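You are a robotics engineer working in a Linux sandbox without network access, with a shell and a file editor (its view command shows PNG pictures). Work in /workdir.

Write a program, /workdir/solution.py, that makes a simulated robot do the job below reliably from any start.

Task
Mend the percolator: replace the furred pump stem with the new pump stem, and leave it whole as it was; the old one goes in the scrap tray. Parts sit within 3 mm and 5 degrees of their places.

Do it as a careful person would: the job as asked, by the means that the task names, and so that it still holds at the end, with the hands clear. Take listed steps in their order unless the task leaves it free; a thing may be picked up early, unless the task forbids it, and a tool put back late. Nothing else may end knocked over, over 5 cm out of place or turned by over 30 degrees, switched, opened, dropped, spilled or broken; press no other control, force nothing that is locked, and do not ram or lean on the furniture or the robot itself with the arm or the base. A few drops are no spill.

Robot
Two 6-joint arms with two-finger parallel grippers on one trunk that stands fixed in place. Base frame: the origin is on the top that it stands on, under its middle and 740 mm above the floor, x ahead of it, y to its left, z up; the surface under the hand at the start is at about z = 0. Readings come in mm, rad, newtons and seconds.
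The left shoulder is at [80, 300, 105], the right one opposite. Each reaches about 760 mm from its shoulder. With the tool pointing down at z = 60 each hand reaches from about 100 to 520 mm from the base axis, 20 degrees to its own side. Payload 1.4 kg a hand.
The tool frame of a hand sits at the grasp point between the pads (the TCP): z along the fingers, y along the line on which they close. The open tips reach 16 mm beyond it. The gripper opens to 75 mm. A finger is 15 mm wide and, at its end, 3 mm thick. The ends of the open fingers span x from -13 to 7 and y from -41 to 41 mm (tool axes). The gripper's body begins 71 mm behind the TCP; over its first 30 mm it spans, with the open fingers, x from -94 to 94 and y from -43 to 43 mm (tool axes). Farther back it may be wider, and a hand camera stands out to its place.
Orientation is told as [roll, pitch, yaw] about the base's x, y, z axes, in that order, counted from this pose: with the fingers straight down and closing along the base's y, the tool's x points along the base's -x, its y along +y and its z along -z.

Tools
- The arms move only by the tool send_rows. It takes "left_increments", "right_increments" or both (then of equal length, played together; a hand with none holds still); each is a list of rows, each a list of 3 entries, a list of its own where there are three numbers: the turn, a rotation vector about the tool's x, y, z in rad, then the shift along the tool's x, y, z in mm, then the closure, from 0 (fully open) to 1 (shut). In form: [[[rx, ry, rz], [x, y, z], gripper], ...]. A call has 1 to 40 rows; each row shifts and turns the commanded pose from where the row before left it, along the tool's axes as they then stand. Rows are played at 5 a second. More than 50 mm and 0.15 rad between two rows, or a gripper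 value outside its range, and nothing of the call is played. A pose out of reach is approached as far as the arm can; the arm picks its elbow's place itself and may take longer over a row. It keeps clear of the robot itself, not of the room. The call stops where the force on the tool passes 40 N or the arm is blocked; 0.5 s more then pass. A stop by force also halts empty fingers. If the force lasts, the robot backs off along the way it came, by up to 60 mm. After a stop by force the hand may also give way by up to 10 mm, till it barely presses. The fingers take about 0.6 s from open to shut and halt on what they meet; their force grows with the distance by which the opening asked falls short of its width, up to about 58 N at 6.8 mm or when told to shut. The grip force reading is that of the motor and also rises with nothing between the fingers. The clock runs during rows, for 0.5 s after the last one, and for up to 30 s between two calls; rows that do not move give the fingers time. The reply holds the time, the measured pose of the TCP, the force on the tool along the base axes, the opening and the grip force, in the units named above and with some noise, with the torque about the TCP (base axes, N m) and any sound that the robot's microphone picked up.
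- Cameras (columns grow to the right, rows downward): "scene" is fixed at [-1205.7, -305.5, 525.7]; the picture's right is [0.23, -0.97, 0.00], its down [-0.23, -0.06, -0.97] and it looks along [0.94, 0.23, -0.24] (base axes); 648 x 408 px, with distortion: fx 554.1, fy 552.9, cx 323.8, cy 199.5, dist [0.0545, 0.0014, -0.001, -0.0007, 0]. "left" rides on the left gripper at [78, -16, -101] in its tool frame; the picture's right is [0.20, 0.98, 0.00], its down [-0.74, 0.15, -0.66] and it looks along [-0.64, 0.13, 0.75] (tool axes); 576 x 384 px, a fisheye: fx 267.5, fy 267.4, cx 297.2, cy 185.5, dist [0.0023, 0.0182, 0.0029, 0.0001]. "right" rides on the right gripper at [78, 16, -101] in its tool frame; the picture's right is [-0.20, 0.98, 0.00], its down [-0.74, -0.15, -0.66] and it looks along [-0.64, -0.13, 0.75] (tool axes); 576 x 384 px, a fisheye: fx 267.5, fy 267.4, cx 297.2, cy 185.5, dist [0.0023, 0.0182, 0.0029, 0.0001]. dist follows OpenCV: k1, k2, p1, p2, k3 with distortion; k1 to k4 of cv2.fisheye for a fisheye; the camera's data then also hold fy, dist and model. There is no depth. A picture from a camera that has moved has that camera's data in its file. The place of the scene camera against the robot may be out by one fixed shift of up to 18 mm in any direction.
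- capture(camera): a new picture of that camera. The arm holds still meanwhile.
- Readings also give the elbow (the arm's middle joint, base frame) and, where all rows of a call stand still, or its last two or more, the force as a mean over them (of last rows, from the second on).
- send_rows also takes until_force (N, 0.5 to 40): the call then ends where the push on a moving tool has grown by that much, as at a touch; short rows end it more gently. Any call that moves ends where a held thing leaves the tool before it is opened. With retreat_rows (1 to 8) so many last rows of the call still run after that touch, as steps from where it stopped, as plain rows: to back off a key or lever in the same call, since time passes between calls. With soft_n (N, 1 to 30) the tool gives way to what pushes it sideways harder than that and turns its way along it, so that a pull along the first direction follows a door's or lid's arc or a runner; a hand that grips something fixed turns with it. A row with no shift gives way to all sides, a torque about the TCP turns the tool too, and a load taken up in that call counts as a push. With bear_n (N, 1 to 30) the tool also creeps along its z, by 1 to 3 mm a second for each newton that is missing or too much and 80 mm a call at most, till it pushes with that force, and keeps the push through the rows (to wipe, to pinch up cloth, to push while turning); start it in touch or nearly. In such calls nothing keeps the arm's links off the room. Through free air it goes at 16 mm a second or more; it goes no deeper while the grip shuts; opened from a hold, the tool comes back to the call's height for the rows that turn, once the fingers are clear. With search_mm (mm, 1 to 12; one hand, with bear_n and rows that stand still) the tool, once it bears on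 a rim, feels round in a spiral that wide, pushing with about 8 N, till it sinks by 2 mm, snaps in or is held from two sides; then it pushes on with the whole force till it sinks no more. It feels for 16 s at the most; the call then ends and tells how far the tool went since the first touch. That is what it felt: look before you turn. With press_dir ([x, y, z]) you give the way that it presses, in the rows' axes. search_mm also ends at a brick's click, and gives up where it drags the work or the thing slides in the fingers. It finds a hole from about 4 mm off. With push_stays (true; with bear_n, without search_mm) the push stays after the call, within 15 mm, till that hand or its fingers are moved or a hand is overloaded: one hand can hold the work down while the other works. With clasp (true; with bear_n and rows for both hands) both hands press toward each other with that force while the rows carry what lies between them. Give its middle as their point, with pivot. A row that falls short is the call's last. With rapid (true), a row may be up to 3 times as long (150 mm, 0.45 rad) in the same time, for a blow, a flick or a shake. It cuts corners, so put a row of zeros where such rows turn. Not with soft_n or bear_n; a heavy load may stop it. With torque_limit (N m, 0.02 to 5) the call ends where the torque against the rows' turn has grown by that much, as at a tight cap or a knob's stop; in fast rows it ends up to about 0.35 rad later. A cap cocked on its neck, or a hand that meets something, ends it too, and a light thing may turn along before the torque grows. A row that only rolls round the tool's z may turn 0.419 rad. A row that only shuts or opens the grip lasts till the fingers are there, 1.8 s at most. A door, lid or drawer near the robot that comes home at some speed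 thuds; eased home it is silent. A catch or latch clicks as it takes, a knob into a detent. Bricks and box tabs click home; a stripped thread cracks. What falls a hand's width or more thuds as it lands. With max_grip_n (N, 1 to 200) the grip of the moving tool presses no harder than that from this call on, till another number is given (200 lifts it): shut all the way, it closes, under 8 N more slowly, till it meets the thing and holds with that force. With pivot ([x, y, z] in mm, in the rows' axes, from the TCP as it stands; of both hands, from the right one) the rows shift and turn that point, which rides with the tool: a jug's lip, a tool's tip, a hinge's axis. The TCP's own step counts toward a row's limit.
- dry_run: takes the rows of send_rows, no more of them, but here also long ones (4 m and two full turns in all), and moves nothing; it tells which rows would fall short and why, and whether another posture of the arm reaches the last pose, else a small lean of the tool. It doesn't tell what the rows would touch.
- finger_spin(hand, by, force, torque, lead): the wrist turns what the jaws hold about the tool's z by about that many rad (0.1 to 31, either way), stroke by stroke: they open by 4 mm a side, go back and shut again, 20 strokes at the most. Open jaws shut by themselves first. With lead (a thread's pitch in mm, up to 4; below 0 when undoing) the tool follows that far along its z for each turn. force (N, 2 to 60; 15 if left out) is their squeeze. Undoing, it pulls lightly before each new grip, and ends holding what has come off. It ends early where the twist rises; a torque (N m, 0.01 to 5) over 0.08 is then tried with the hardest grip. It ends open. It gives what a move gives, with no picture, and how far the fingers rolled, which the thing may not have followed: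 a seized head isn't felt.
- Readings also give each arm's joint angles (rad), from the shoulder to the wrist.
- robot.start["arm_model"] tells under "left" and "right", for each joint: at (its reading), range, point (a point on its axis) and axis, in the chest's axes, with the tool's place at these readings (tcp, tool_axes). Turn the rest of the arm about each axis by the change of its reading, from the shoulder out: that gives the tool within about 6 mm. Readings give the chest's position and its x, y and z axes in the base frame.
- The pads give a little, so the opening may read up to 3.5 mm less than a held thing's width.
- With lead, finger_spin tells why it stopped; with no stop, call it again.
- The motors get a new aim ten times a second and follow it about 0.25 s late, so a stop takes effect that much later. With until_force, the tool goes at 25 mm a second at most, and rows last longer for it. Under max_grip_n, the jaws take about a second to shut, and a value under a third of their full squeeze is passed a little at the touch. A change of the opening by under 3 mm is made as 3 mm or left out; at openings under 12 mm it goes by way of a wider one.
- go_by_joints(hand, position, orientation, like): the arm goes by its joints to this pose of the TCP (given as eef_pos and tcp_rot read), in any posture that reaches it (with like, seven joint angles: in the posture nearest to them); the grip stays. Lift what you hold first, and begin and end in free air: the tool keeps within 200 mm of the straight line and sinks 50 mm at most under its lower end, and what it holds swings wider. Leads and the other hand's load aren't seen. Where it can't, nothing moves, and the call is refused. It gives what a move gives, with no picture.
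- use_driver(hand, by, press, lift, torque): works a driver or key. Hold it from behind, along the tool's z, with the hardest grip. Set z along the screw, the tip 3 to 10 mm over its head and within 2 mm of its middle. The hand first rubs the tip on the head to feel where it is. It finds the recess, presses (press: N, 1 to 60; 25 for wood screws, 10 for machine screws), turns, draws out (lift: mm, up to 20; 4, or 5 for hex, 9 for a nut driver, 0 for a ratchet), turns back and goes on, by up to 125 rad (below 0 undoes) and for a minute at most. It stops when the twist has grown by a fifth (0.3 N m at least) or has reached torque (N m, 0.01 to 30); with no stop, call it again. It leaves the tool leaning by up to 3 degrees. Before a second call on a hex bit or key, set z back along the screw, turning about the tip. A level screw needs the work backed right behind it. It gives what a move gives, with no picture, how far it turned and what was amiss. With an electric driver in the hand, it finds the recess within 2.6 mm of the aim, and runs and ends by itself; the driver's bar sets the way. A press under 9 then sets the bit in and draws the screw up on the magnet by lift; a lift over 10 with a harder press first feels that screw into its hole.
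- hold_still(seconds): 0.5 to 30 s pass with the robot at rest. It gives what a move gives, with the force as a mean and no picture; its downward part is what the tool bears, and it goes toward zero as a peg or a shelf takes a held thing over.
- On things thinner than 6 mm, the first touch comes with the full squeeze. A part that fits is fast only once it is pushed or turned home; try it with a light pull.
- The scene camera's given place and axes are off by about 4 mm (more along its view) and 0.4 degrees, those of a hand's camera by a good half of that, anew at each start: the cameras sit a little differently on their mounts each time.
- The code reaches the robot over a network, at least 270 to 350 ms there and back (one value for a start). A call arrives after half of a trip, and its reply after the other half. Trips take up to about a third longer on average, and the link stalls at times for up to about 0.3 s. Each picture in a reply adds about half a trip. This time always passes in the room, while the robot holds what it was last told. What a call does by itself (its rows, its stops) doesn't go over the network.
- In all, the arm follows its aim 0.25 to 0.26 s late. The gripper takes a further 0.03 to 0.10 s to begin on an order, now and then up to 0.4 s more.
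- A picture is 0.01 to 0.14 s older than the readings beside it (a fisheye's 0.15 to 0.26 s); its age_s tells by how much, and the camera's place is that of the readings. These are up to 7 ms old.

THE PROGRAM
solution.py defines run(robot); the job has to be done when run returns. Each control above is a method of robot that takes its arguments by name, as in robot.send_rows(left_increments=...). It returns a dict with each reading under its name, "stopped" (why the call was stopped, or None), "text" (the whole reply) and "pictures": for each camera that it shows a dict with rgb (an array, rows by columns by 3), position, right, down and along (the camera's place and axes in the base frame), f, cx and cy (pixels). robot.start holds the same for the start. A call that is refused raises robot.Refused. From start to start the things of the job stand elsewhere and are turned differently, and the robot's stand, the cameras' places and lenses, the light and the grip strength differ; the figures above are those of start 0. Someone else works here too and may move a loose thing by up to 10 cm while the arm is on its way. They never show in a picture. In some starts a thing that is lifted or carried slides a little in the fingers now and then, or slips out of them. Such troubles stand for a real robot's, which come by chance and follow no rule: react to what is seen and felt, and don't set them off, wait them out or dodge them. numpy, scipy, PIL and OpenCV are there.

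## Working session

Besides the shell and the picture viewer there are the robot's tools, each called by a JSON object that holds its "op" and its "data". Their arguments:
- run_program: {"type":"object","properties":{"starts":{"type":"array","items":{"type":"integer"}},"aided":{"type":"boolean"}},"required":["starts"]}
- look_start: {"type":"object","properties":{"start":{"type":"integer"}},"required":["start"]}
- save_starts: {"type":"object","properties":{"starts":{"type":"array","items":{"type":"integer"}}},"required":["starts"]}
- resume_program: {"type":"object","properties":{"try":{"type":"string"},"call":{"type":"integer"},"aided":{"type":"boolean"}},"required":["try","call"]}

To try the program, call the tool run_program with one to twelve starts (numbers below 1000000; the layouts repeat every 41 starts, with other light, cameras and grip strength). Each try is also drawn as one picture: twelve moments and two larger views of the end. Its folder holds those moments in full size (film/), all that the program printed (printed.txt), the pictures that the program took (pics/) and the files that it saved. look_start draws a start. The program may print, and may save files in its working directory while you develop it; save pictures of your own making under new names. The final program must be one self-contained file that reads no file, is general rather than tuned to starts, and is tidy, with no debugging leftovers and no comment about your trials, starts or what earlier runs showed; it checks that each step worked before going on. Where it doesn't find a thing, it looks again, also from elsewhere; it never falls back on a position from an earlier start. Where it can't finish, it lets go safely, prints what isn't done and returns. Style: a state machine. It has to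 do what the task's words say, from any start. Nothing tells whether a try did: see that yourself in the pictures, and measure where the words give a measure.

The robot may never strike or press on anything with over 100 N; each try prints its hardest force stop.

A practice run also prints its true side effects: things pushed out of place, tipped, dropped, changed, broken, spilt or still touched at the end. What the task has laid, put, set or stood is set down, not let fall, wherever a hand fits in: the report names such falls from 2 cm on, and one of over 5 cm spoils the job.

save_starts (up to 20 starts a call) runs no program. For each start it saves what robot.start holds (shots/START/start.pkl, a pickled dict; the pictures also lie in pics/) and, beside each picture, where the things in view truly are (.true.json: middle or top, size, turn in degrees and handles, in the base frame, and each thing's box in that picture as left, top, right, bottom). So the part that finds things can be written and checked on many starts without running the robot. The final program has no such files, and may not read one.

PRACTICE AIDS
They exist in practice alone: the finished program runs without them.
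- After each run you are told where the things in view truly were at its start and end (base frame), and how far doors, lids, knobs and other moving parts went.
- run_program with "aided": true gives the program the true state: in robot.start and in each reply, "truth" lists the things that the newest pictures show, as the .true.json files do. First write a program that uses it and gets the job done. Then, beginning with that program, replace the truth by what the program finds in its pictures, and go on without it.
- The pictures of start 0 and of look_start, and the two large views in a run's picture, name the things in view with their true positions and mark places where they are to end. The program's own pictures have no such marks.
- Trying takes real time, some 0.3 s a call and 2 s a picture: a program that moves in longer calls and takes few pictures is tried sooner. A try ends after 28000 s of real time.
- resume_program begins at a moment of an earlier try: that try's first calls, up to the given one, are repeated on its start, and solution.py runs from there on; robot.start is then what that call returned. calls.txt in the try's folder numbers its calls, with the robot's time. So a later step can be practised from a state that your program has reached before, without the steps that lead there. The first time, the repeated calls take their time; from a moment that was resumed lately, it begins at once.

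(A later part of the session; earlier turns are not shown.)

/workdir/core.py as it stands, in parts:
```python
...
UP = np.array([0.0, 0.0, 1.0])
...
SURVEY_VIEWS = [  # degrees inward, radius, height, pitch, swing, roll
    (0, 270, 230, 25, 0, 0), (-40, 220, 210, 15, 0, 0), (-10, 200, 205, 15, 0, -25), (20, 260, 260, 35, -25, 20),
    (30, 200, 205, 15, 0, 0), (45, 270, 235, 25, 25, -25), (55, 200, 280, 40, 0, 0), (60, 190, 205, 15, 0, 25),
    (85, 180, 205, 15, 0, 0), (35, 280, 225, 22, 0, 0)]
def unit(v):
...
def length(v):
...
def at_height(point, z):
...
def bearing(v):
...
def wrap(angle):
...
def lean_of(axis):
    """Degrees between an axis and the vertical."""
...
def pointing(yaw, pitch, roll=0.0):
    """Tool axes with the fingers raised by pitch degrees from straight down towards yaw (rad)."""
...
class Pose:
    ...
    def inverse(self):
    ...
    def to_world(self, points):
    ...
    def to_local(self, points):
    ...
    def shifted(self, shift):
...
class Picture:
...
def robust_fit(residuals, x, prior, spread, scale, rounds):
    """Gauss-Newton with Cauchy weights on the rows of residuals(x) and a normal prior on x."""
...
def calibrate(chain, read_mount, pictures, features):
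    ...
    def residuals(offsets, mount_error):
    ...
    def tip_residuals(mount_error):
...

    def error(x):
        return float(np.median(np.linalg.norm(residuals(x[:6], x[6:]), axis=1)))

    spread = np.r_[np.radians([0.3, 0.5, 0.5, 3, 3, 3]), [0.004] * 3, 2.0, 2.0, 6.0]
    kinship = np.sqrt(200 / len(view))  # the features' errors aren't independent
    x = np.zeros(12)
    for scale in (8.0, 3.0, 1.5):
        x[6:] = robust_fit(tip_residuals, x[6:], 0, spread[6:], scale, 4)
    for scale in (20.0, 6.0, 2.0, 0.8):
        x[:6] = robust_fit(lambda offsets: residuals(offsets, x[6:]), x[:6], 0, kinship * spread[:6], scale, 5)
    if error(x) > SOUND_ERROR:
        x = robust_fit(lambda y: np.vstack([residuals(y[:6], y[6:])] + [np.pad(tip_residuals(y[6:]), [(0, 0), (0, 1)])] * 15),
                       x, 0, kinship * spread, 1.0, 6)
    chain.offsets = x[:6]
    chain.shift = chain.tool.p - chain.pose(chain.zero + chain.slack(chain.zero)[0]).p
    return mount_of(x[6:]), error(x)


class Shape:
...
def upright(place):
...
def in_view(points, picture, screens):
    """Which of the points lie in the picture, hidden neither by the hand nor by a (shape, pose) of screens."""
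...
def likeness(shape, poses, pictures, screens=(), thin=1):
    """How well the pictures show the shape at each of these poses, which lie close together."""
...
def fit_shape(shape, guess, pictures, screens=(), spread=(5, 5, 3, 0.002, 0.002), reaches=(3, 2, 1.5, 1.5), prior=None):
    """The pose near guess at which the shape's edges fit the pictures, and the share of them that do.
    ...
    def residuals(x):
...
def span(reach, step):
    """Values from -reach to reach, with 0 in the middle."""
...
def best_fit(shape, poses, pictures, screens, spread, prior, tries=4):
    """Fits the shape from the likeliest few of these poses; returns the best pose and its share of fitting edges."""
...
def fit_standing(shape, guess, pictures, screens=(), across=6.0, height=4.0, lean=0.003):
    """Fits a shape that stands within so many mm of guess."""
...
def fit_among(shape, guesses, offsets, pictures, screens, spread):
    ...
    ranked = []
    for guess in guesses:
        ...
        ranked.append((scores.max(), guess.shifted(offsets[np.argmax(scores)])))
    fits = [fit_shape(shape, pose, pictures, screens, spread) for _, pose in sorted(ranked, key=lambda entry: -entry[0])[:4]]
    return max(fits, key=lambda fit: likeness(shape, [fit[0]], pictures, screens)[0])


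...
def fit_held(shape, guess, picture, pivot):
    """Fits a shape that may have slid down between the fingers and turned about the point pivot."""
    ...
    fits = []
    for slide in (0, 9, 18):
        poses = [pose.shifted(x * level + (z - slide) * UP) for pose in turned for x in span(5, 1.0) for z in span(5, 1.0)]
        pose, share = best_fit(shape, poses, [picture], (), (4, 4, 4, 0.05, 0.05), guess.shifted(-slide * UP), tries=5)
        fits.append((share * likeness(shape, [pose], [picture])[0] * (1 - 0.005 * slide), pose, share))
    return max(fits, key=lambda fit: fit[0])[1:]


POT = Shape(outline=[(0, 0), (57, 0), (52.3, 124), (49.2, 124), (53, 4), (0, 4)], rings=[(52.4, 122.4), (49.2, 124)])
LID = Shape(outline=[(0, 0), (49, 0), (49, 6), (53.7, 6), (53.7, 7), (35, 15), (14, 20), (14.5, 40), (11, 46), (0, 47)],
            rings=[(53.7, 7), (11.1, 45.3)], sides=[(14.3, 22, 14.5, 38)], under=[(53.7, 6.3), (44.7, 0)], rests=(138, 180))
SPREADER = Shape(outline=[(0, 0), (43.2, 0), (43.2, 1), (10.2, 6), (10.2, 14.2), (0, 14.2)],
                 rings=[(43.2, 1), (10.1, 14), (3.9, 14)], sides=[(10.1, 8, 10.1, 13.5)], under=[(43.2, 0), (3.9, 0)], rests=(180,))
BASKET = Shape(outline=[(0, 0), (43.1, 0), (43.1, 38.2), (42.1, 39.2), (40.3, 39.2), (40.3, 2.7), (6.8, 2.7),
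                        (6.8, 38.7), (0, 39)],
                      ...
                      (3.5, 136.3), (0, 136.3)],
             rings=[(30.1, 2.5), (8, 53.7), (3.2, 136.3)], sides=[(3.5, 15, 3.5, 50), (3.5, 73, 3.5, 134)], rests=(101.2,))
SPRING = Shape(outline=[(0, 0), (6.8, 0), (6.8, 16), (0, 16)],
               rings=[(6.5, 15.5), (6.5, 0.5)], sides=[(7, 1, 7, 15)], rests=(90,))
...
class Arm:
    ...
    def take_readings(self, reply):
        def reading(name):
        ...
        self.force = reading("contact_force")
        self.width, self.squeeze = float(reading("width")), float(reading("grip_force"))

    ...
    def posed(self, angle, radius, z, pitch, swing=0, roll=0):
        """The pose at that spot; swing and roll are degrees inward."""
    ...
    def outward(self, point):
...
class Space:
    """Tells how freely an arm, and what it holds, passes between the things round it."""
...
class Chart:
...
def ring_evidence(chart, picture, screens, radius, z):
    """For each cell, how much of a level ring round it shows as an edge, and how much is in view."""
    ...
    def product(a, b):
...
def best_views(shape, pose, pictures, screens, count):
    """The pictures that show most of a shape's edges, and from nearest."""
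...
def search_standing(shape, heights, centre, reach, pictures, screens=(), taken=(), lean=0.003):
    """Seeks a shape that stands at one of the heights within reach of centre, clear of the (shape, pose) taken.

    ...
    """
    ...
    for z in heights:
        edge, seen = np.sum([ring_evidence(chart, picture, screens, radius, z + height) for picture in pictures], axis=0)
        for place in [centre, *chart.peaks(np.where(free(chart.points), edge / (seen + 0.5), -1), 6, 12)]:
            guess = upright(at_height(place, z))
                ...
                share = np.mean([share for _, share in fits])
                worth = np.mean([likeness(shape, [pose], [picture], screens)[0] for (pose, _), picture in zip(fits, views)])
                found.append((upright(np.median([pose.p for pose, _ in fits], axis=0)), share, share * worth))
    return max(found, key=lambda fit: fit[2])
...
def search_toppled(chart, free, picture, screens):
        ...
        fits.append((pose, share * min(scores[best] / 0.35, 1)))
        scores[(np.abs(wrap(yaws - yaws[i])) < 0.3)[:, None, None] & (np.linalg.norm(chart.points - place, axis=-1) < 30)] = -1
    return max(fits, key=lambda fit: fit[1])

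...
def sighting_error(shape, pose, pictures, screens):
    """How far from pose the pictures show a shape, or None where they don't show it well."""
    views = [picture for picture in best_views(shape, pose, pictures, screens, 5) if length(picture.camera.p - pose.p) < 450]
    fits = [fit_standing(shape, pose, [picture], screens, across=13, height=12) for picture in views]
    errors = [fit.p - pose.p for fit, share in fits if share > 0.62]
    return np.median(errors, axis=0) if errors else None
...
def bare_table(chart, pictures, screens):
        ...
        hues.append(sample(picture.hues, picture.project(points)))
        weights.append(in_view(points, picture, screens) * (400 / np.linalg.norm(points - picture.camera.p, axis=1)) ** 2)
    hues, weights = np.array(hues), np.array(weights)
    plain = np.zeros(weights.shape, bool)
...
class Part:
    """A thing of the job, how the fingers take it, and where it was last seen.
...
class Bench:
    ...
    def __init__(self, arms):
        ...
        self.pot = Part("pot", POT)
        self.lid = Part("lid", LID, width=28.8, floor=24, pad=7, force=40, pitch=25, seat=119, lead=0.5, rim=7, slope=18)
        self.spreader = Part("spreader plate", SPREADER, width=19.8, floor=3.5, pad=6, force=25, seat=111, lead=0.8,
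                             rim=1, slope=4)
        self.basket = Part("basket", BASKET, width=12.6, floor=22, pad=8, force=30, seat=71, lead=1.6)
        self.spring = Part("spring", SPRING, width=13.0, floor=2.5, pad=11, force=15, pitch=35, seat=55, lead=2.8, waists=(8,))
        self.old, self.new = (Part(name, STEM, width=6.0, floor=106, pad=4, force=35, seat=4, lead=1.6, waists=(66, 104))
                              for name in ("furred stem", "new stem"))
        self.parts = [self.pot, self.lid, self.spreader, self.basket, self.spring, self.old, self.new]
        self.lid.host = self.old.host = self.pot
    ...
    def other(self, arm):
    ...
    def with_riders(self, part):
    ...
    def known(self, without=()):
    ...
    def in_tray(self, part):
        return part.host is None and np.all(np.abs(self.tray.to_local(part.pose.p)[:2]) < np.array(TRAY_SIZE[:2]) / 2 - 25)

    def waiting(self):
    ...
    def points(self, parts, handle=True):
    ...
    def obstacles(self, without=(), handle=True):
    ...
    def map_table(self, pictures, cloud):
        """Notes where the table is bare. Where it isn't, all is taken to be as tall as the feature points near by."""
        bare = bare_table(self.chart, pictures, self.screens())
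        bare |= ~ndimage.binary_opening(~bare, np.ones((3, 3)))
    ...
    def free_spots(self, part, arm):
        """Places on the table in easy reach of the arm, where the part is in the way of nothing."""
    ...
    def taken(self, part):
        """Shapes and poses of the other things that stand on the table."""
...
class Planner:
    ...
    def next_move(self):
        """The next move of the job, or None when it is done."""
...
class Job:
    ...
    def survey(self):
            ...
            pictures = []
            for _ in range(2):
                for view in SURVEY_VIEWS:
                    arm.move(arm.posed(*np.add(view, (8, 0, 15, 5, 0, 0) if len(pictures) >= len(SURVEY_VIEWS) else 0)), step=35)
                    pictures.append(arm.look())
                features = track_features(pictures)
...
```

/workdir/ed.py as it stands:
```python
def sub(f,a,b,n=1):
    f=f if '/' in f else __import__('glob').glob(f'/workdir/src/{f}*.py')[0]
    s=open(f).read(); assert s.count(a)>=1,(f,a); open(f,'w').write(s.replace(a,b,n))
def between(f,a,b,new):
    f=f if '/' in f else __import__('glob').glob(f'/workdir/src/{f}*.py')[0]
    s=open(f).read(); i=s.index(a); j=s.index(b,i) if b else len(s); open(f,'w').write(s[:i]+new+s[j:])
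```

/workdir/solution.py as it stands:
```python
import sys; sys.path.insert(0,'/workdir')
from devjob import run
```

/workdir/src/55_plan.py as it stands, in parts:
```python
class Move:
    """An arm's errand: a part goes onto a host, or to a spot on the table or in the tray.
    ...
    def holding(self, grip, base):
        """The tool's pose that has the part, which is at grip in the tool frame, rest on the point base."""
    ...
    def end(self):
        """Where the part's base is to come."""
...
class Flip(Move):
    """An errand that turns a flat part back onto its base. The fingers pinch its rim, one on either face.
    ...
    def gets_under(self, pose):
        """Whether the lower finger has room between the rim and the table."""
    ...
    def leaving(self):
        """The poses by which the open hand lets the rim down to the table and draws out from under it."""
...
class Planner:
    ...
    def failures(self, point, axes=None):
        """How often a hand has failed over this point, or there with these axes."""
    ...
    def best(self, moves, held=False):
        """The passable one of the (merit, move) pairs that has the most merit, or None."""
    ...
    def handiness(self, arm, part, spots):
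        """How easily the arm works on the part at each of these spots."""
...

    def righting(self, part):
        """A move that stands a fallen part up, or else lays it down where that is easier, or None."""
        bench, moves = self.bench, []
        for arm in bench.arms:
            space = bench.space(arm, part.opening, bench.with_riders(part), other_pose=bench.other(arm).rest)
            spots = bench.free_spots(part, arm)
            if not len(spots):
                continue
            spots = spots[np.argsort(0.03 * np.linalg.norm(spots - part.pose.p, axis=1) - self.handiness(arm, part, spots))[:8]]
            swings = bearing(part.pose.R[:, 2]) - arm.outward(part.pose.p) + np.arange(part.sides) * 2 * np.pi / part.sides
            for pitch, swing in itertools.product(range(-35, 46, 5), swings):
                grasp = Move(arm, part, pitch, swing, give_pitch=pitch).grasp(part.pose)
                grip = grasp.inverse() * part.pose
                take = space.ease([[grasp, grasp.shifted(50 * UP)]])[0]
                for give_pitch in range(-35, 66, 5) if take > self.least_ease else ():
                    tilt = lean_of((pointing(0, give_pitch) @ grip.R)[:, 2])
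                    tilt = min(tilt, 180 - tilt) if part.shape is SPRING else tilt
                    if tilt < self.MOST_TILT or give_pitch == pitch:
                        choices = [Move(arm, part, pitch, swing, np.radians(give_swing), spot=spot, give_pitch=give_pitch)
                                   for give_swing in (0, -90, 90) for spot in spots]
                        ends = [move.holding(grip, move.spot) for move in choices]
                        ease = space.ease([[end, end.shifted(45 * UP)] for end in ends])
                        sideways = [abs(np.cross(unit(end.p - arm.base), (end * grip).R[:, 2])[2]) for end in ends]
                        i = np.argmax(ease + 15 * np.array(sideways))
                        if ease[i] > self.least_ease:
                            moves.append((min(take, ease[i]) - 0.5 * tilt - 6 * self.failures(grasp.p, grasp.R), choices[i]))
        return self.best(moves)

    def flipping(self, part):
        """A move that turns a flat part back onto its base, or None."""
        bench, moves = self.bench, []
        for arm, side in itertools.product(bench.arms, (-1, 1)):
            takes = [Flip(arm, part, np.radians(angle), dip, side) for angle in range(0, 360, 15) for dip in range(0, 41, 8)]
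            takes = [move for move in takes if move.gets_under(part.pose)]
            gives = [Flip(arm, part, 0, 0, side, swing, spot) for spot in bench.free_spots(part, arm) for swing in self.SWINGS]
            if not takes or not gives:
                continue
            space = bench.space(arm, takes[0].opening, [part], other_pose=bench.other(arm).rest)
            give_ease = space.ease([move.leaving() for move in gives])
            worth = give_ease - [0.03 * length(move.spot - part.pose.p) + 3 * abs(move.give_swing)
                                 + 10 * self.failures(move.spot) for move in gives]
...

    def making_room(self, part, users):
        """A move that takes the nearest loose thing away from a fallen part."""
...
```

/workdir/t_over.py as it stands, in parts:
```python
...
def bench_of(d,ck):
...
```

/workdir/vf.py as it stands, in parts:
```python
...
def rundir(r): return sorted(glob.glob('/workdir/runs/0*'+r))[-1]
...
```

```bash
cd /workdir && cat > e_tmp.py <<'E'
from ed import *
sub('20','''    def error(x):
        return float(np.median(np.linalg.norm(residuals(x[:6], x[6:]), axis=1)))
''','''    def all_residuals(x):
        return np.vstack([residuals(x[:6], x[6:])] + [np.pad(tip_residuals(x[6:]), [(0, 0), (0, 1)])] * 15)

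    def error(x):
        return float(np.median(np.linalg.norm(residuals(x[:6], x[6:]), axis=1)))
''')
sub('20','''        x = robust_fit(lambda y: np.vstack([residuals(y[:6], y[6:])] + [np.pad(tip_residuals(y[6:]), [(0, 0), (0, 1)])] * 15),
                       x, 0, kinship * spread, 1.0, 6)
''','''        x = robust_fit(all_residuals, x, 0, kinship * spread, 1.0, 6)
''')
sub('25','''    fits = [fit_shape(shape, pose, pictures, screens, spread) for _, pose in sorted(ranked, key=lambda entry: -entry[0])[:4]]
''','''    ranked.sort(key=lambda entry: -entry[0])
    fits = [fit_shape(shape, pose, pictures, screens, spread) for _, pose in ranked[:4]]
''')
sub('25','''        poses = [pose.shifted(x * level + (z - slide) * UP) for pose in turned for x in span(5, 1.0) for z in span(5, 1.0)]
        pose, share = best_fit(shape, poses, [picture], (), (4, 4, 4, 0.05, 0.05), guess.shifted(-slide * UP), tries=5)
''','''        poses = [pose.shifted(x * level + (z - slide) * UP) for pose in turned for x in span(5, 1) for z in span(5, 1)]
        pose, share = best_fit(shape, poses, [picture], (), (4, 4, 4, 0.05, 0.05), guess.shifted(-slide * UP), tries=5)
''')
sub('26','''            rings=[(53.7, 7), (11.1, 45.3)], sides=[(14.3, 22, 14.5, 38)], under=[(53.7, 6.3), (44.7, 0)], rests=(138, 180))
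''','''            rings=[(53.7, 7), (11.1, 45.3)], sides=[(14.3, 22, 14.5, 38)],
            under=[(53.7, 6.3), (44.7, 0)], rests=(138, 180))
''')
sub('26','''sides=[(10.1, 8, 10.1, 13.5)], under=''','''sides=[(10.1, 8, 10.1, 13.5)],
                 under=''')
sub('26','''sides=[(3.5, 15, 3.5, 50), (3.5, 73, 3.5, 134)], rests=''','''sides=[(3.5, 15, 3.5, 50), (3.5, 73, 3.5, 134)],
             rests=''')
sub('45','''        edge, seen = np.sum([ring_evidence(chart, picture, screens, radius, z + height) for picture in pictures], axis=0)
''','''        edge, seen = np.sum([ring_evidence(chart, view, screens, radius, z + height) for view in pictures], axis=0)
''')
sub('45','''                worth = np.mean([likeness(shape, [pose], [picture], screens)[0] for (pose, _), picture in zip(fits, views)])
''','''                worth = np.mean([likeness(shape, [pose], [view], screens)[0] for (pose, _), view in zip(fits, views)])
''')
sub('45','''        scores[(np.abs(wrap(yaws - yaws[i])) < 0.3)[:, None, None] & (np.linalg.norm(chart.points - place, axis=-1) < 30)] = -1
''','''        alike = np.abs(wrap(yaws - yaws[i])) < 0.3
        scores[alike[:, None, None] & (np.linalg.norm(chart.points - place, axis=-1) < 30)] = -1
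''')
sub('45','''    views = [picture for picture in best_views(shape, pose, pictures, screens, 5) if length(picture.camera.p - pose.p) < 450]
    fits = [fit_standing(shape, pose, [picture], screens, across=13, height=12) for picture in views]
''','''    views = [view for view in best_views(shape, pose, pictures, screens, 5) if length(view.camera.p - pose.p) < 450]
    fits = [fit_standing(shape, pose, [view], screens, across=13, height=12) for view in views]
''')
sub('45','''        weights.append(in_view(points, picture, screens) * (400 / np.linalg.norm(points - picture.camera.p, axis=1)) ** 2)
''','''        nearness = 400 / np.linalg.norm(points - picture.camera.p, axis=1)
        weights.append(in_view(points, picture, screens) * nearness ** 2)
''')
sub('50','''seat=119, lead=0.5, rim=7, slope=18)''','''seat=119, lead=0.5,
                        rim=7, slope=18)''')
sub('50','''seat=55, lead=2.8, waists=(8,))''','''seat=55, lead=2.8,
                           waists=(8,))''')
sub('50','''        self.old, self.new = (Part(name, STEM, width=6.0, floor=106, pad=4, force=35, seat=4, lead=1.6, waists=(66, 104))
                              for name in ("furred stem", "new stem"))
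''','''        self.old, self.new = (Part(name, STEM, width=6.0, floor=106, pad=4, force=35, seat=4, lead=1.6,
                                   waists=(66, 104)) for name in ("furred stem", "new stem"))
''')
sub('50','''        return part.host is None and np.all(np.abs(self.tray.to_local(part.pose.p)[:2]) < np.array(TRAY_SIZE[:2]) / 2 - 25)
''','''        off = np.abs(self.tray.to_local(part.pose.p)[:2])
        return part.host is None and np.all(off < np.array(TRAY_SIZE[:2]) / 2 - 25)
''')
sub('50','''        """Notes where the table is bare. Where it isn't, all is taken to be as tall as the feature points near by."""
''','''        """Notes where the table is bare. Where it isn't, all is taken to be as tall as the features near by."""
''')
E
python e_tmp.py; awk 'length>120{print FILENAME":"FNR": "$0}' src/*.py
```

```text
src/50_bench.py:131:         return Space(arm, width, other, other_pose or other.aim, self.obstacles([*near, *gone]), self.points(near), held)
src/50_bench.py:164:         gaps = cKDTree(self.obstacles(self.with_riders(part))[:, :2]).query(chart.points[..., :2], distance_upper_bound=9)[0]
src/50_bench.py:169:         return [(other.shape, other.pose) for other in self.known([part]) if other.host is None and other.pose.p[2] < 15]
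src/50_bench.py:175:             finds.append(search_standing(part.shape, [0], centre, reach, [picture], screens, self.taken(part), 0.02)[:2])
src/50_bench.py:195:     for pitch, z, swing, ahead in itertools.product(range(0, 61, 10), (185, 215, 245), (0, -30, 30, -60, 60), (18, 11, 25)):
src/55_plan.py:147:             moves.append((take[i] + give[i], Move(arm, part, self.PITCHES[i], take_swing[i], give_swing[i], host, spot)))
src/55_plan.py:190:             spots = spots[np.argsort(0.03 * np.linalg.norm(spots - part.pose.p, axis=1) - self.handiness(arm, part, spots))[:8]]
src/55_plan.py:191:             swings = bearing(part.pose.R[:, 2]) - arm.outward(part.pose.p) + np.arange(part.sides) * 2 * np.pi / part.sides
src/55_plan.py:200:                         choices = [Move(arm, part, pitch, swing, np.radians(give_swing), spot=spot, give_pitch=give_pitch)
src/55_plan.py:207:                             moves.append((min(take, ease[i]) - 0.5 * tilt - 6 * self.failures(grasp.p, grasp.R), choices[i]))
src/55_plan.py:214:             takes = [Flip(arm, part, np.radians(angle), dip, side) for angle in range(0, 360, 15) for dip in range(0, 41, 8)]
src/55_plan.py:216:             gives = [Flip(arm, part, 0, 0, side, swing, spot) for spot in bench.free_spots(part, arm) for swing in self.SWINGS]
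src/55_plan.py:228:                     moves.append((ease + worth.max() - 0.4 * abs(move.dip - part.slope) - 6 * self.failures(grasp.p, grasp.R), move))
src/60_job.py:245:             pose, share = fit_held(part.shape, picture.tool * self.grip, picture, picture.tool.to_world([0, 0, part.pad]))
src/60_job.py:277:                     arm.move(arm.posed(*np.add(view, (8, 0, 15, 5, 0, 0) if len(pictures) >= len(SURVEY_VIEWS) else 0)), step=35)
src/60_job.py:299:                 errors.append([sighting_error(shape, upright(at_height(pose.p, z)), pictures, screens) for pictures in own])
```

```bash
cd /workdir && cat > e_tmp.py <<'E'
from ed import *
sub('50','''        return Space(arm, width, other, other_pose or other.aim, self.obstacles([*near, *gone]), self.points(near), held)
''','''        obstacles = self.obstacles([*near, *gone])
        return Space(arm, width, other, other_pose or other.aim, obstacles, self.points(near), held)
''')
sub('50','''        gaps = cKDTree(self.obstacles(self.with_riders(part))[:, :2]).query(chart.points[..., :2], distance_upper_bound=9)[0]
''','''        obstacles = cKDTree(self.obstacles(self.with_riders(part))[:, :2])
        gaps = obstacles.query(chart.points[..., :2], distance_upper_bound=9)[0]
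''')
sub('50','''        return [(other.shape, other.pose) for other in self.known([part]) if other.host is None and other.pose.p[2] < 15]
''','''        return [(other.shape, other.pose) for other in self.known([part])
                if other.host is None and other.pose.p[2] < 15]
''')
sub('50','''            finds.append(search_standing(part.shape, [0], centre, reach, [picture], screens, self.taken(part), 0.02)[:2])
''','''            found = search_standing(part.shape, [0], centre, reach, [picture], screens, self.taken(part), 0.02)
            finds.append(found[:2])
''')
sub('50','''    for pitch, z, swing, ahead in itertools.product(range(0, 61, 10), (185, 215, 245), (0, -30, 30, -60, 60), (18, 11, 25)):
''','''    for pitch, z, swing, ahead in itertools.product(range(0, 61, 10), (185, 215, 245), (0, -30, 30, -60, 60),
                                                    (18, 11, 25)):
''')
sub('55','''            moves.append((take[i] + give[i], Move(arm, part, self.PITCHES[i], take_swing[i], give_swing[i], host, spot)))
''','''            move = Move(arm, part, self.PITCHES[i], take_swing[i], give_swing[i], host, spot)
            moves.append((take[i] + give[i], move))
''')
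between('55','    def righting(self, part):','    def making_room(','''    def righting(self, part):
        """A move that stands a fallen part up, or else lays it down where that is easier, or None."""
        bench, moves = self.bench, []
        for arm in bench.arms:
            space = bench.space(arm, part.opening, bench.with_riders(part), other_pose=bench.other(arm).rest)
            spots = bench.free_spots(part, arm)
            if not len(spots):
                continue
            costs = 0.03 * np.linalg.norm(spots - part.pose.p, axis=1) - self.handiness(arm, part, spots)
            along = bearing(part.pose.R[:, 2]) - arm.outward(part.pose.p)
            swings = along + np.arange(part.sides) * 2 * np.pi / part.sides
            for pitch, swing in itertools.product(range(-35, 46, 5), swings):
                moves += self.rightings(space, part, pitch, swing, spots[np.argsort(costs)[:8]])
        return self.best(moves)

    def rightings(self, space, part, pitch, swing, spots):
        """(merit, move) pairs that take a fallen part with this pitch and swing, and give it at one of the spots."""
        arm = space.arm
        grasp = Move(arm, part, pitch, swing, give_pitch=pitch).grasp(part.pose)
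        grip = grasp.inverse() * part.pose
        take = space.ease([[grasp, grasp.shifted(50 * UP)]])[0]
        for give_pitch in range(-35, 66, 5) if take > self.least_ease else ():
            tilt = lean_of((pointing(0, give_pitch) @ grip.R)[:, 2])
            tilt = min(tilt, 180 - tilt) if part.shape is SPRING else tilt
            if tilt >= self.MOST_TILT and give_pitch != pitch:
                continue
            choices = [Move(arm, part, pitch, swing, np.radians(give_swing), spot=spot, give_pitch=give_pitch)
                       for give_swing in (0, -90, 90) for spot in spots]
            ends = [move.holding(grip, move.spot) for move in choices]
            ease = space.ease([[end, end.shifted(45 * UP)] for end in ends])
            sideways = [abs(np.cross(unit(end.p - arm.base), (end * grip).R[:, 2])[2]) for end in ends]
            i = np.argmax(ease + 15 * np.array(sideways))
            if ease[i] > self.least_ease:
                yield min(take, ease[i]) - 0.5 * tilt - 6 * self.failures(grasp.p, grasp.R), choices[i]

    def flipping(self, part):
        """A move that turns a flat part back onto its base, or None."""
        bench, moves = self.bench, []
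        for arm, side in itertools.product(bench.arms, (-1, 1)):
            takes = [Flip(arm, part, np.radians(angle), dip, side)
                     for angle in range(0, 360, 15) for dip in range(0, 41, 8)]
            takes = [move for move in takes if move.gets_under(part.pose)]
            gives = [Flip(arm, part, 0, 0, side, swing, spot)
                     for spot in bench.free_spots(part, arm) for swing in self.SWINGS]
            if not takes or not gives:
                continue
            space = bench.space(arm, takes[0].opening, [part], other_pose=bench.other(arm).rest)
            give_ease = space.ease([move.leaving() for move in gives])
            worth = give_ease - [0.03 * length(move.spot - part.pose.p) + 3 * abs(move.give_swing)
                                 + 10 * self.failures(move.spot) for move in gives]
            give = gives[np.argmax(np.where(give_ease > self.least_ease, worth, -np.inf))]
            ways = [[move.grasp(part.pose), move.grasp(part.pose, -30).shifted(20 * UP)] for move in takes]
            for move, ease, (grasp, _) in zip(takes, space.ease(ways), ways):
                move.spot, move.give_swing = give.spot, give.give_swing
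                cost = 0.4 * abs(move.dip - part.slope) + 6 * self.failures(grasp.p, grasp.R)
                if min(ease, give_ease.max()) > self.least_ease:
                    moves.append((ease + worth.max() - cost, move))
        return self.best(moves)

''')
sub('60','''            pose, share = fit_held(part.shape, picture.tool * self.grip, picture, picture.tool.to_world([0, 0, part.pad]))
''','''            pivot = picture.tool.to_world([0, 0, part.pad])
            pose, share = fit_held(part.shape, picture.tool * self.grip, picture, pivot)
''')
sub('60','''            for _ in range(2):
                for view in SURVEY_VIEWS:
                    arm.move(arm.posed(*np.add(view, (8, 0, 15, 5, 0, 0) if len(pictures) >= len(SURVEY_VIEWS) else 0)), step=35)
''','''            for change in (0, (8, 0, 15, 5, 0, 0)):
                for view in SURVEY_VIEWS:
                    arm.move(arm.posed(*np.add(view, change)), step=35)
''')
sub('60','''                errors.append([sighting_error(shape, upright(at_height(pose.p, z)), pictures, screens) for pictures in own])
                screens = [(POT, upright(at_height(pose.p, 0)))]
''','''                pose = upright(at_height(pose.p, z))
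                errors.append([sighting_error(shape, pose, pictures, screens) for pictures in own])
                screens = [(POT, upright(at_height(pose.p, 0)))]
''')
E
cat ed.py; python e_tmp.py; awk 'length>120{print FILENAME":"FNR": "$0}' src/*.py; grep -n "def making_room" -B4 -A3 src/55_plan.py; python build.py solution.py; cat build.py; python - <<'E'
import ast,re
s=open('/workdir/solution.py').read(); t=ast.parse(s)
names=[n.name for n in ast.walk(t) if isinstance(n,(ast.FunctionDef,ast.ClassDef))]+[x.id for n in t.body if isinstance(n,ast.Assign) for x in ast.walk(n.targets[0]) if isinstance(x,ast.Name)]
print([n for n in names if len(re.findall(r'\b'+n+r'\b',s))<2 and not n.startswith('__')])
at=set(re.findall(r'self\.(\w+)',s)); print([a for a in at if len(re.findall(r'\.'+a+r'\b',s))<2 and 'def '+a not in s])
print(len(s.split('\n')))
E
python -m pyflakes solution.py 2>&1 | head
```

```text
def sub(f,a,b,n=1):
    f=f if '/' in f else __import__('glob').glob(f'/workdir/src/{f}*.py')[0]
    s=open(f).read(); assert s.count(a)>=1,(f,a); open(f,'w').write(s.replace(a,b,n))
def between(f,a,b,new):
    f=f if '/' in f else __import__('glob').glob(f'/workdir/src/{f}*.py')[0]
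    s=open(f).read(); i=s.index(a); j=s.index(b,i) if b else len(s); open(f,'w').write(s[:i]+new+s[j:])
238-                if min(ease, give_ease.max()) > self.least_ease:
239-                    moves.append((ease + worth.max() - cost, move))
240-        return self.best(moves)
241-
242:    def making_room(self, part, users):
243-        """A move that takes the nearest loose thing away from a fallen part."""
244-        apart, _, nearest = min((length((other.pose.p - part.pose.p)[:2]), other.name, other)
245-                                for other in self.bench.known([part, self.bench.pot]) if other.host is None)
import glob,sys
def source():
    return '\n\n'.join(open(f).read() for f in sorted(glob.glob('/workdir/src/*.py')))
def make(out='/workdir/core.py'): open(out,'w').write(source())
if __name__=='__main__': make(*sys.argv[1:])
[]
['squeeze', 'SAG', 'MOST_TILT']
2419
python3.13: No module named pyflakes
```

```bash
cd /workdir && python - <<'E'
from ed import *
sub('30','''self.width, self.squeeze = float(reading("width")), float(reading("grip_force"))''','''self.width = float(reading("width"))''')
E
grep -n "squeeze" harness.py devjob.py src/*; grep -n "\.force\b" src/* | head; echo '{}' > conf.json; python build.py; python build.py solution.py; cp solution.py cand_059.py; python t_right.py 2>&1 | tail -5
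```

```text
src/30_arm.py:43:        self.force = reading("contact_force")
src/50_bench.py:13:        self.width, self.floor, self.pad, self.force, self.pitch = width, floor, pad, force, pitch
src/60_job.py:447:        arm.grip(0, part.force)
src/60_job.py:620:            arm.grip(0, part.force)
Traceback (most recent call last):
  File "/workdir/t_right.py", line 2, in <module>
    rng=np.random.default_rng(int(sys.argv[2]))
                                  ~~~~~~~~^^^
IndexError: list index out of range
```

```bash
cd /workdir && python - <<'E'
from ed import *
sub('30','''        self.force = reading("contact_force")
''','')
E
python build.py; python build.py solution.py; cp solution.py cand_059.py; head -c 900 t_right.py; python - <<'E'
import sys; sys.argv=['x']
from t_over import *
J=bench_of(rundir('54_start84'),224); m=J.planner.next_move(); print(m.part.name,m.pitch,m.give_pitch,m.spot,np.degrees([m.take_swing,m.give_swing]))
J=bench_of(rundir('57_start93'),229); m=J.planner.next_move(); print(m.part.name,m.pitch,m.give_pitch,m.spot,np.degrees([m.take_swing,m.give_swing]))
E
```

```text
from t_plan import *
rng=np.random.default_rng(int(sys.argv[2]))
for k in range(int(sys.argv[3])):
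    s=int(rng.choice([1,2,3,4,6,7,8,9,10,11,12,13,18])); J=setup(s)
    if J is None: continue
    B=J.bench
    for _ in range(4):
        m=J.planner.next_move(); m.part.host=m.host; m.part.place=upright(m.spot) if m.host is None else None
    part=getattr(B,sys.argv[1]); part.host=None
    while True:
        p=B.pot.place.p+[*rng.normal(0,130,2),0]-[60,0,0]; part.place=part.shape.lying(p,rng.uniform(-3.14,3.14))
        if cKDTree(B.obstacles(B.with_riders(part))).query(part.pose.to_world(part.surface))[0].min()>8 and p[0]>0: break
    t=time.time(); gap=cKDTree(B.obstacles(B.with_riders(part))[:,:2]).query(p[:2])[0]
    print(s,p[:2].round(),'gap %.0f'%gap,'top %.0f'%np.degrees(bearing(part.pose.R[:,2])),end=' ')
    try: J.planner.least_ease=3; m=J.planner.righting(part); print(m.arm.new stem 40 -35 [397.5 228.6   0. ] [25.8 90. ]
spreader plate None 60 [395.7 478.4   0. ] [240.  60.]
```

{"op": "run_program", "data": {"starts": [200,201,202,203,204,205,206,207,208,209,210,211]}}

```text
start 200: the program ran to its end; ended at 678 s after 286 calls; force stops 0; side effects: none; picture: runs/059_start200/film.png
truly, at the start (base frame, mm): percolator pot middle [354.0, 148.0, 63.0], turned -20.0 degrees; new pump stem middle [265.0, -40.0, 69.0], turned -64.0 degrees; spreader plate middle [348.0, 150.0, 122.0], turned -20.0 degrees; percolator lid middle [348.0, 150.0, 143.0], turned -20.0 degrees; furred pump stem middle [348.0, 150.0, 73.0], turned -20.0 degrees; perc scrap top [400.0, -200.0, 4.0], turned -90.0 degrees; scrap tray middle [400.0, -200.0, 14.0], turned -90.0 degrees; percolator leaflet middle [642.0, 259.0, 133.0], turned -83.0 degrees; coffee can middle [720.0, -400.0, 70.0], turned -100.0 degrees
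truly, at the end (base frame, mm): percolator pot middle [354.0, 148.0, 63.0], turned -18.0 degrees; new pump stem middle [350.0, 150.0, 73.0], turned -32.0 degrees; spreader plate middle [350.0, 150.0, 122.0], turned -14.0 degrees; percolator lid middle [348.0, 150.0, 143.0], turned -17.0 degrees; furred pump stem middle [403.0, -201.0, 73.0], turned -117.0 degrees; perc scrap top [400.0, -200.0, 4.0], turned -90.0 degrees; scrap tray middle [400.0, -200.0, 14.0], turned -90.0 degrees
The percolator is mended.

start 201: the program ran to its end; ended at 672 s after 300 calls; force stops 0; side effects: none; picture: runs/059_start201/film.png
truly, at the start (base frame, mm): percolator pot middle [315.0, 156.0, 63.0], turned -157.0 degrees; new pump stem middle [192.0, -149.0, 69.0], turned -142.0 degrees; percolator lid middle [321.0, 159.0, 143.0], turned -157.0 degrees; perc scrap top [400.0, -200.0, 4.0], turned -90.0 degrees; scrap tray middle [400.0, -200.0, 14.0], turned -90.0 degrees; percolator leaflet middle [634.0, 253.0, 133.0], turned -86.0 degrees; coffee can middle [720.0, -400.0, 70.0], turned -100.0 degrees
truly, at the end (base frame, mm): percolator pot middle [315.0, 160.0, 63.0], turned -158.0 degrees; new pump stem middle [322.0, 162.0, 73.0], turned -97.0 degrees; spreader plate middle [322.0, 163.0, 122.0], turned -155.0 degrees; percolator lid middle [321.0, 162.0, 143.0], turned -159.0 degrees; furred pump stem middle [404.0, -199.0, 73.0], turned 132.0 degrees; perc scrap top [400.0, -200.0, 4.0], turned -90.0 degrees; scrap tray middle [400.0, -200.0, 14.0], turned -90.0 degrees
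The percolator is mended.

start 202: the program ran to its end; ended at 1102 s after 471 calls; force stops 0; side effects: none; picture: runs/059_start202/film.png
truly, at the start (base frame, mm): new pump stem middle [236.0, -170.0, 69.0], turned -25.0 degrees; perc scrap top [400.0, -300.0, 4.0], turned -90.0 degrees; scrap tray middle [400.0, -300.0, 14.0], turned -90.0 degrees; percolator leaflet middle [620.0, 75.0, 133.0], turned -100.0 degrees; coffee can middle [720.0, -500.0, 70.0], turned -100.0 degrees
truly, at the end (base frame, mm): percolator pot middle [201.0, -6.0, 63.0], turned -48.0 degrees; new pump stem middle [198.0, -2.0, 74.0], turned 170.0 degrees; spreader plate middle [194.0, -1.0, 124.0], turned -47.0 degrees; percolator lid middle [197.0, -2.0, 143.0], turned -48.0 degrees; furred pump stem middle [400.0, -302.0, 73.0], turned -69.0 degrees; perc scrap top [400.0, -300.0, 4.0], turned -90.0 degrees; scrap tray middle [400.0, -300.0, 14.0], turned -90.0 degrees
set_down: something slipped from the left hand
The percolator is mended.

start 203: the program did not end by itself; ended at 77 s after 44 calls; force stops 0; side effects: none; picture: runs/059_start203/film.png
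truly, at the start (base frame, mm): percolator pot middle [250.0, 74.0, 63.0], turned -35.0 degrees; new pump stem middle [428.0, 61.0, 69.0], turned -161.0 degrees; percolator lid middle [246.0, 77.0, 143.0], turned -35.0 degrees; perc scrap top [359.0, -165.0, 4.0], turned 92.0 degrees; scrap tray middle [359.0, -165.0, 14.0], turned 92.0 degrees; percolator leaflet middle [670.0, 182.0, 133.0], turned -99.0 degrees; coffee can middle [720.0, -400.0, 70.0], turned -100.0 degrees
truly, at the end (base frame, mm): percolator pot middle [250.0, 74.0, 63.0], turned -35.0 degrees; new pump stem middle [428.0, 61.0, 69.0], turned -161.0 degrees; spreader plate middle [246.0, 77.0, 122.0], turned -35.0 degrees; percolator lid middle [246.0, 77.0, 143.0], turned -35.0 degrees; furred pump stem middle [246.0, 77.0, 73.0], turned -35.0 degrees; perc scrap top [359.0, -165.0, 4.0], turned 92.0 degrees; scrap tray middle [359.0, -165.0, 14.0], turned 92.0 degrees

start 204: the program ran to its end; ended at 711 s after 289 calls; force stops 0; side effects: none; picture: runs/059_start204/film.png
truly, at the start (base frame, mm): percolator pot middle [248.0, 123.0, 63.0], turned -65.0 degrees; new pump stem middle [283.0, -92.0, 69.0], turned 89.0 degrees; spreader plate middle [245.0, 129.0, 122.0], turned -65.0 degrees; percolator lid middle [245.0, 129.0, 143.0], turned -65.0 degrees; perc scrap top [400.0, -200.0, 4.0], turned -90.0 degrees; scrap tray middle [400.0, -200.0, 14.0], turned -90.0 degrees; percolator leaflet middle [595.0, 146.0, 133.0], turned -96.0 degrees; coffee can middle [720.0, -400.0, 70.0], turned -100.0 degrees
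truly, at the end (base frame, mm): percolator pot middle [247.0, 123.0, 63.0], turned -65.0 degrees; new pump stem middle [246.0, 129.0, 73.0], turned 107.0 degrees; spreader plate middle [246.0, 129.0, 122.0], turned -64.0 degrees; percolator lid middle [244.0, 129.0, 143.0], turned -64.0 degrees; furred pump stem middle [404.0, -199.0, 73.0], turned -150.0 degrees; perc scrap top [400.0, -200.0, 4.0], turned -90.0 degrees; scrap tray middle [400.0, -200.0, 14.0], turned -90.0 degrees
The percolator is mended.

start 205: the program ran to its end; ended at 665 s after 287 calls; force stops 0; side effects: none; picture: runs/059_start205/film.png
truly, at the start (base frame, mm): percolator pot middle [403.0, 161.0, 63.0], turned -125.0 degrees; new pump stem middle [148.0, 42.0, 69.0], turned -76.0 degrees; spreader plate middle [406.0, 166.0, 122.0], turned -125.0 degrees; percolator lid middle [406.0, 166.0, 143.0], turned -125.0 degrees; furred pump stem middle [406.0, 166.0, 73.0], turned -125.0 degrees; perc scrap top [212.0, -141.0, 4.0], turned -135.0 degrees; coffee can middle [297.0, -509.0, 70.0], turned -145.0 degrees; scrap tray middle [212.0, -141.0, 14.0], turned -135.0 degrees; percolator leaflet middle [580.0, -101.0, 133.0], turned -141.0 degrees
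truly, at the end (base frame, mm): percolator pot middle [401.0, 163.0, 63.0], turned -123.0 degrees; new pump stem middle [406.0, 167.0, 73.0], turned -27.0 degrees; spreader plate middle [406.0, 167.0, 122.0], turned -131.0 degrees; percolator lid middle [405.0, 168.0, 143.0], turned -125.0 degrees; furred pump stem middle [215.0, -143.0, 73.0], turned 137.0 degrees; perc scrap top [212.0, -141.0, 4.0], turned -135.0 degrees; coffee can middle [297.0, -509.0, 70.0], turned -145.0 degrees; scrap tray middle [212.0, -141.0, 14.0], turned -135.0 degrees
The percolator is mended.

start 206: the program ran to its end; ended at 720 s after 316 calls; force stops 0; side effects: none; picture: runs/059_start206/film.png
truly, at the start (base frame, mm): percolator pot middle [376.0, 170.0, 63.0], turned -85.0 degrees; new pump stem middle [196.0, 8.0, 69.0], turned -50.0 degrees; spreader plate middle [376.0, 175.0, 122.0], turned -85.0 degrees; percolator lid middle [376.0, 175.0, 143.0], turned -85.0 degrees; furred pump stem middle [376.0, 175.0, 73.0], turned -85.0 degrees; perc scrap top [400.0, -200.0, 4.0], turned -90.0 degrees; scrap tray middle [400.0, -200.0, 14.0], turned -90.0 degrees; percolator leaflet middle [634.0, 63.0, 133.0], turned -91.0 degrees; coffee can middle [720.0, -400.0, 70.0], turned -100.0 degrees
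truly, at the end (base frame, mm): percolator pot middle [378.0, 169.0, 63.0], turned -85.0 degrees; new pump stem middle [378.0, 174.0, 73.0], turned 5.0 degrees; spreader plate middle [378.0, 174.0, 122.0], turned -90.0 degrees; percolator lid middle [377.0, 175.0, 143.0], turned -70.0 degrees; furred pump stem middle [406.0, -200.0, 73.0], turned -152.0 degrees; perc scrap top [400.0, -200.0, 4.0], turned -90.0 degrees; scrap tray middle [400.0, -200.0, 14.0], turned -90.0 degrees
set_down: something slipped from the left hand
The percolator is mended.

start 207: the program ran to its end; ended at 802 s after 333 calls; force stops 0; side effects: none; picture: runs/059_start207/film.png
truly, at the start (base frame, mm): percolator pot middle [288.0, 59.0, 63.0], turned -61.0 degrees; new pump stem middle [74.0, -111.0, 69.0], turned 42.0 degrees; percolator lid middle [285.0, 65.0, 143.0], turned -61.0 degrees; perc scrap top [367.0, -269.0, 4.0], turned 36.0 degrees; scrap tray middle [367.0, -269.0, 14.0], turned 36.0 degrees; percolator leaflet middle [620.0, -65.0, 133.0], turned -97.0 degrees; coffee can middle [720.0, -500.0, 70.0], turned -100.0 degrees
truly, at the end (base frame, mm): percolator pot middle [285.0, 61.0, 63.0], turned -62.0 degrees; percolator lid middle [282.0, 66.0, 143.0], turned -62.0 degrees; furred pump stem middle [367.0, -261.0, 73.0], turned -76.0 degrees; perc scrap top [367.0, -269.0, 4.0], turned 36.0 degrees; scrap tray middle [367.0, -269.0, 14.0], turned 36.0 degrees
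grasp: the basket isn't where it was
align: something slipped from the left hand
The percolator is mended.

start 208: the program ran to its end; ended at 712 s after 303 calls; force stops 0; side effects: none; picture: runs/059_start208/film.png
truly, at the start (base frame, mm): percolator pot middle [314.0, 126.0, 63.0], turned -46.0 degrees; new pump stem middle [395.0, -69.0, 69.0], turned -128.0 degrees; percolator lid middle [309.0, 130.0, 143.0], turned -46.0 degrees; perc scrap top [311.0, -226.0, 4.0], turned -179.0 degrees; scrap tray middle [311.0, -226.0, 14.0], turned -179.0 degrees; coffee can middle [670.0, -450.0, 70.0], turned -100.0 degrees; percolator leaflet middle [637.0, 30.0, 133.0], turned -94.0 degrees
truly, at the end (base frame, mm): percolator pot middle [315.0, 129.0, 63.0], turned -44.0 degrees; new pump stem middle [311.0, 132.0, 73.0], turned -111.0 degrees; spreader plate middle [310.0, 132.0, 122.0], turned -54.0 degrees; percolator lid middle [310.0, 133.0, 143.0], turned -45.0 degrees; furred pump stem middle [316.0, -228.0, 73.0], turned -119.0 degrees; perc scrap top [311.0, -226.0, 4.0], turned -179.0 degrees; scrap tray middle [311.0, -226.0, 14.0], turned -179.0 degrees
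The percolator is mended.

start 209: the program ran to its end; ended at 685 s after 296 calls; force stops 0; side effects: none; picture: runs/059_start209/film.png
truly, at the start (base frame, mm): percolator pot middle [281.0, 106.0, 63.0], turned -29.0 degrees; new pump stem middle [242.0, -50.0, 69.0], turned -68.0 degrees; percolator lid middle [276.0, 109.0, 143.0], turned -29.0 degrees; perc scrap top [400.0, -200.0, 4.0], turned -90.0 degrees; scrap tray middle [400.0, -200.0, 14.0], turned -90.0 degrees; percolator leaflet middle [619.0, 173.0, 133.0], turned -98.0 degrees; coffee can middle [720.0, -400.0, 70.0], turned -100.0 degrees
truly, at the end (base frame, mm): percolator pot middle [288.0, 126.0, 63.0], turned -40.0 degrees; percolator lid middle [283.0, 130.0, 143.0], turned -42.0 degrees; furred pump stem middle [407.0, -201.0, 73.0], turned -59.0 degrees; perc scrap top [400.0, -200.0, 4.0], turned -90.0 degrees; scrap tray middle [400.0, -200.0, 14.0], turned -90.0 degrees
The percolator is mended.

start 210: the program ran to its end; ended at 687 s after 301 calls; force stops 0; side effects: none; picture: runs/059_start210/film.png
truly, at the start (base frame, mm): percolator pot middle [429.0, 186.0, 63.0], turned -97.0 degrees; new pump stem middle [269.0, 100.0, 69.0], turned 21.0 degrees; spreader plate middle [430.0, 192.0, 122.0], turned -97.0 degrees; percolator lid middle [430.0, 192.0, 143.0], turned -97.0 degrees; furred pump stem middle [430.0, 192.0, 73.0], turned -97.0 degrees; perc scrap top [212.0, -141.0, 4.0], turned -135.0 degrees; coffee can middle [297.0, -509.0, 70.0], turned -145.0 degrees; scrap tray middle [212.0, -141.0, 14.0], turned -135.0 degrees; percolator leaflet middle [622.0, -99.0, 133.0], turned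 -124.0 degrees
truly, at the end (base frame, mm): percolator pot middle [432.0, 183.0, 63.0], turned -95.0 degrees; percolator lid middle [432.0, 189.0, 143.0], turned -94.0 degrees; furred pump stem middle [212.0, -148.0, 73.0], turned 176.0 degrees; perc scrap top [212.0, -141.0, 4.0], turned -135.0 degrees; coffee can middle [297.0, -509.0, 70.0], turned -145.0 degrees; scrap tray middle [212.0, -141.0, 14.0], turned -135.0 degrees
The percolator is mended.

start 211: the program ran to its end; ended at 691 s after 302 calls; force stops 0; side effects: none; picture: runs/059_start211/film.png
truly, at the start (base frame, mm): percolator pot middle [321.0, 145.0, 63.0], turned -55.0 degrees; new pump stem middle [216.0, -125.0, 69.0], turned 72.0 degrees; percolator lid middle [318.0, 150.0, 143.0], turned -55.0 degrees; perc scrap top [400.0, -200.0, 4.0], turned -90.0 degrees; scrap tray middle [400.0, -200.0, 14.0], turned -90.0 degrees; percolator leaflet middle [588.0, 142.0, 133.0], turned -98.0 degrees; coffee can middle [720.0, -400.0, 70.0], turned -100.0 degrees
truly, at the end (base frame, mm): percolator pot middle [321.0, 152.0, 63.0], turned -59.0 degrees; new pump stem middle [319.0, 158.0, 73.0], turned 112.0 degrees; spreader plate middle [319.0, 158.0, 122.0], turned -51.0 degrees; percolator lid middle [318.0, 157.0, 143.0], turned -65.0 degrees; furred pump stem middle [407.0, -198.0, 73.0], turned -118.0 degrees; perc scrap top [400.0, -200.0, 4.0], turned -90.0 degrees; scrap tray middle [400.0, -200.0, 14.0], turned -90.0 degrees
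grasp: the spreader plate isn't where it was
The percolator is mended.
```

```bash
cd /workdir; ls runs/059_start203; cat runs/059_start203/printed.txt | tail -20; tail -5 runs/059_start203/calls.txt | cut -c1-300; cat runs/059_start202/printed.txt; ls runs/059_start202 runs/059_start202/pics | head -30
```

```text
calls.txt
film
film.png
pics
printed.txt
solution.py
40 67.4 s send_rows
41 67.7 s capture
42 70.6 s send_rows
43 71.0 s capture
44 76.8 s send_rows
set_down: something slipped from the left hand
The percolator is mended.
runs/059_start202:
calls.txt
film
film.png
pics
printed.txt
solution.py

runs/059_start202/pics:
000_left.json
000_left.png
000_right.json
000_right.png
000_scene.json
000_scene.png
003_left.json
003_left.png
006_left.json
006_left.png
008_left.json
008_left.png
011_left.json
011_left.png
013_left.json
013_left.png
016_left.json
016_left.png
018_left.json
018_left.png
021_left.json
```

View /workdir/runs/059_start202/film.png

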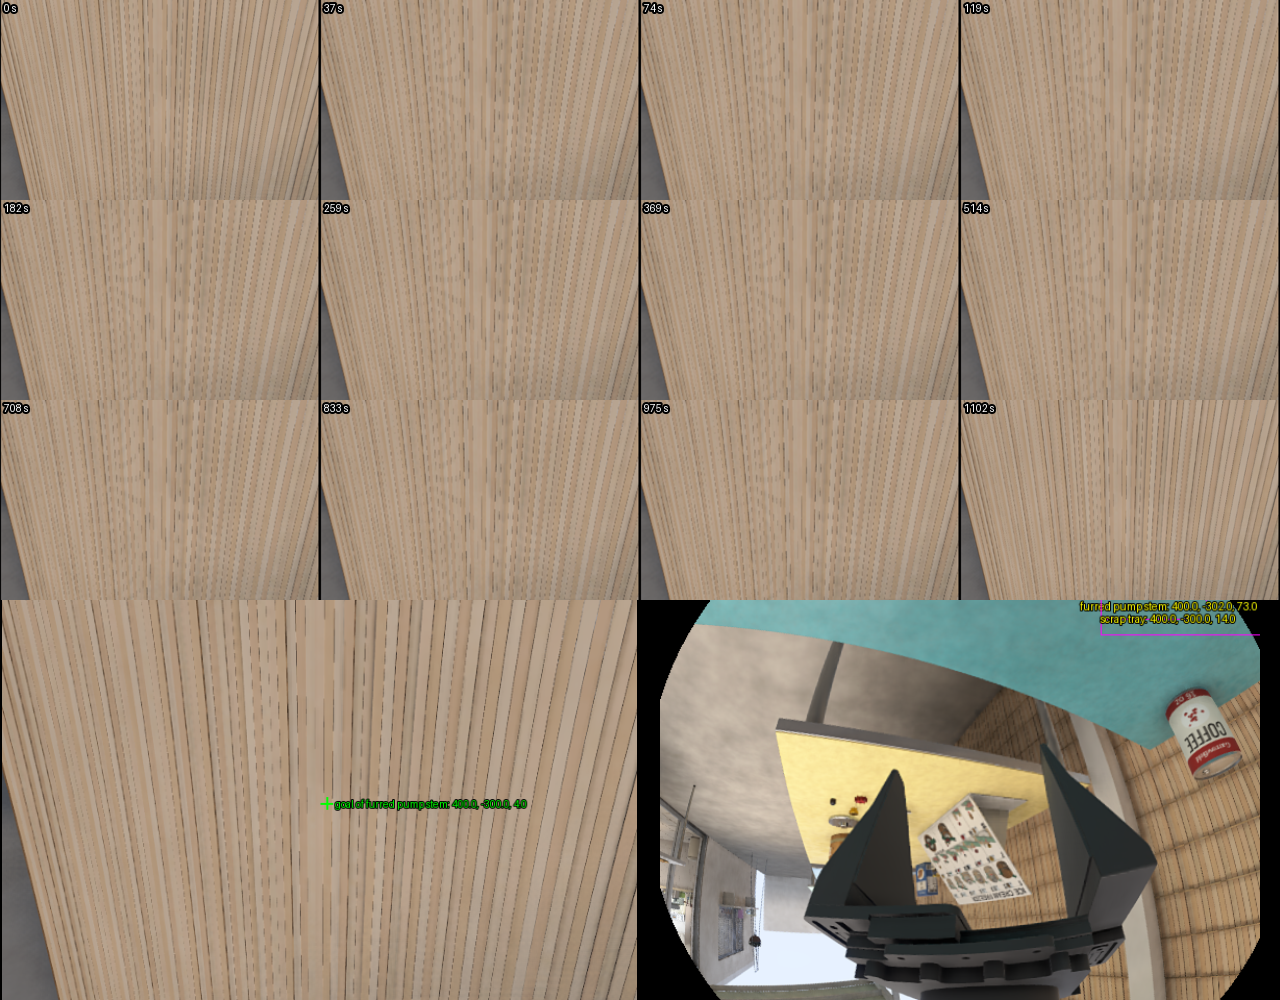

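```bash
cd /workdir && wc -c runs/059_start203/printed.txt; echo '{"stop":0}' > conf.json; printf "import sys,faulthandler; sys.path.insert(0,'/workdir')\nfaulthandler.enable(open('fault.txt','w'))\nfrom devjob import run\n" > solution.py; python build.py; free -m; ulimit -a | grep -i -E "mem|cpu"
```

```text
0 runs/059_start203/printed.txt
               total        used        free      shared  buff/cache   available
Mem:            3984         370        3481          13         373        3614
Swap:              0           0           0
max locked memory           (kbytes, -l) 8192
max memory size             (kbytes, -m) unlimited
cpu time                   (seconds, -t) unlimited
virtual memory              (kbytes, -v) unlimited
```

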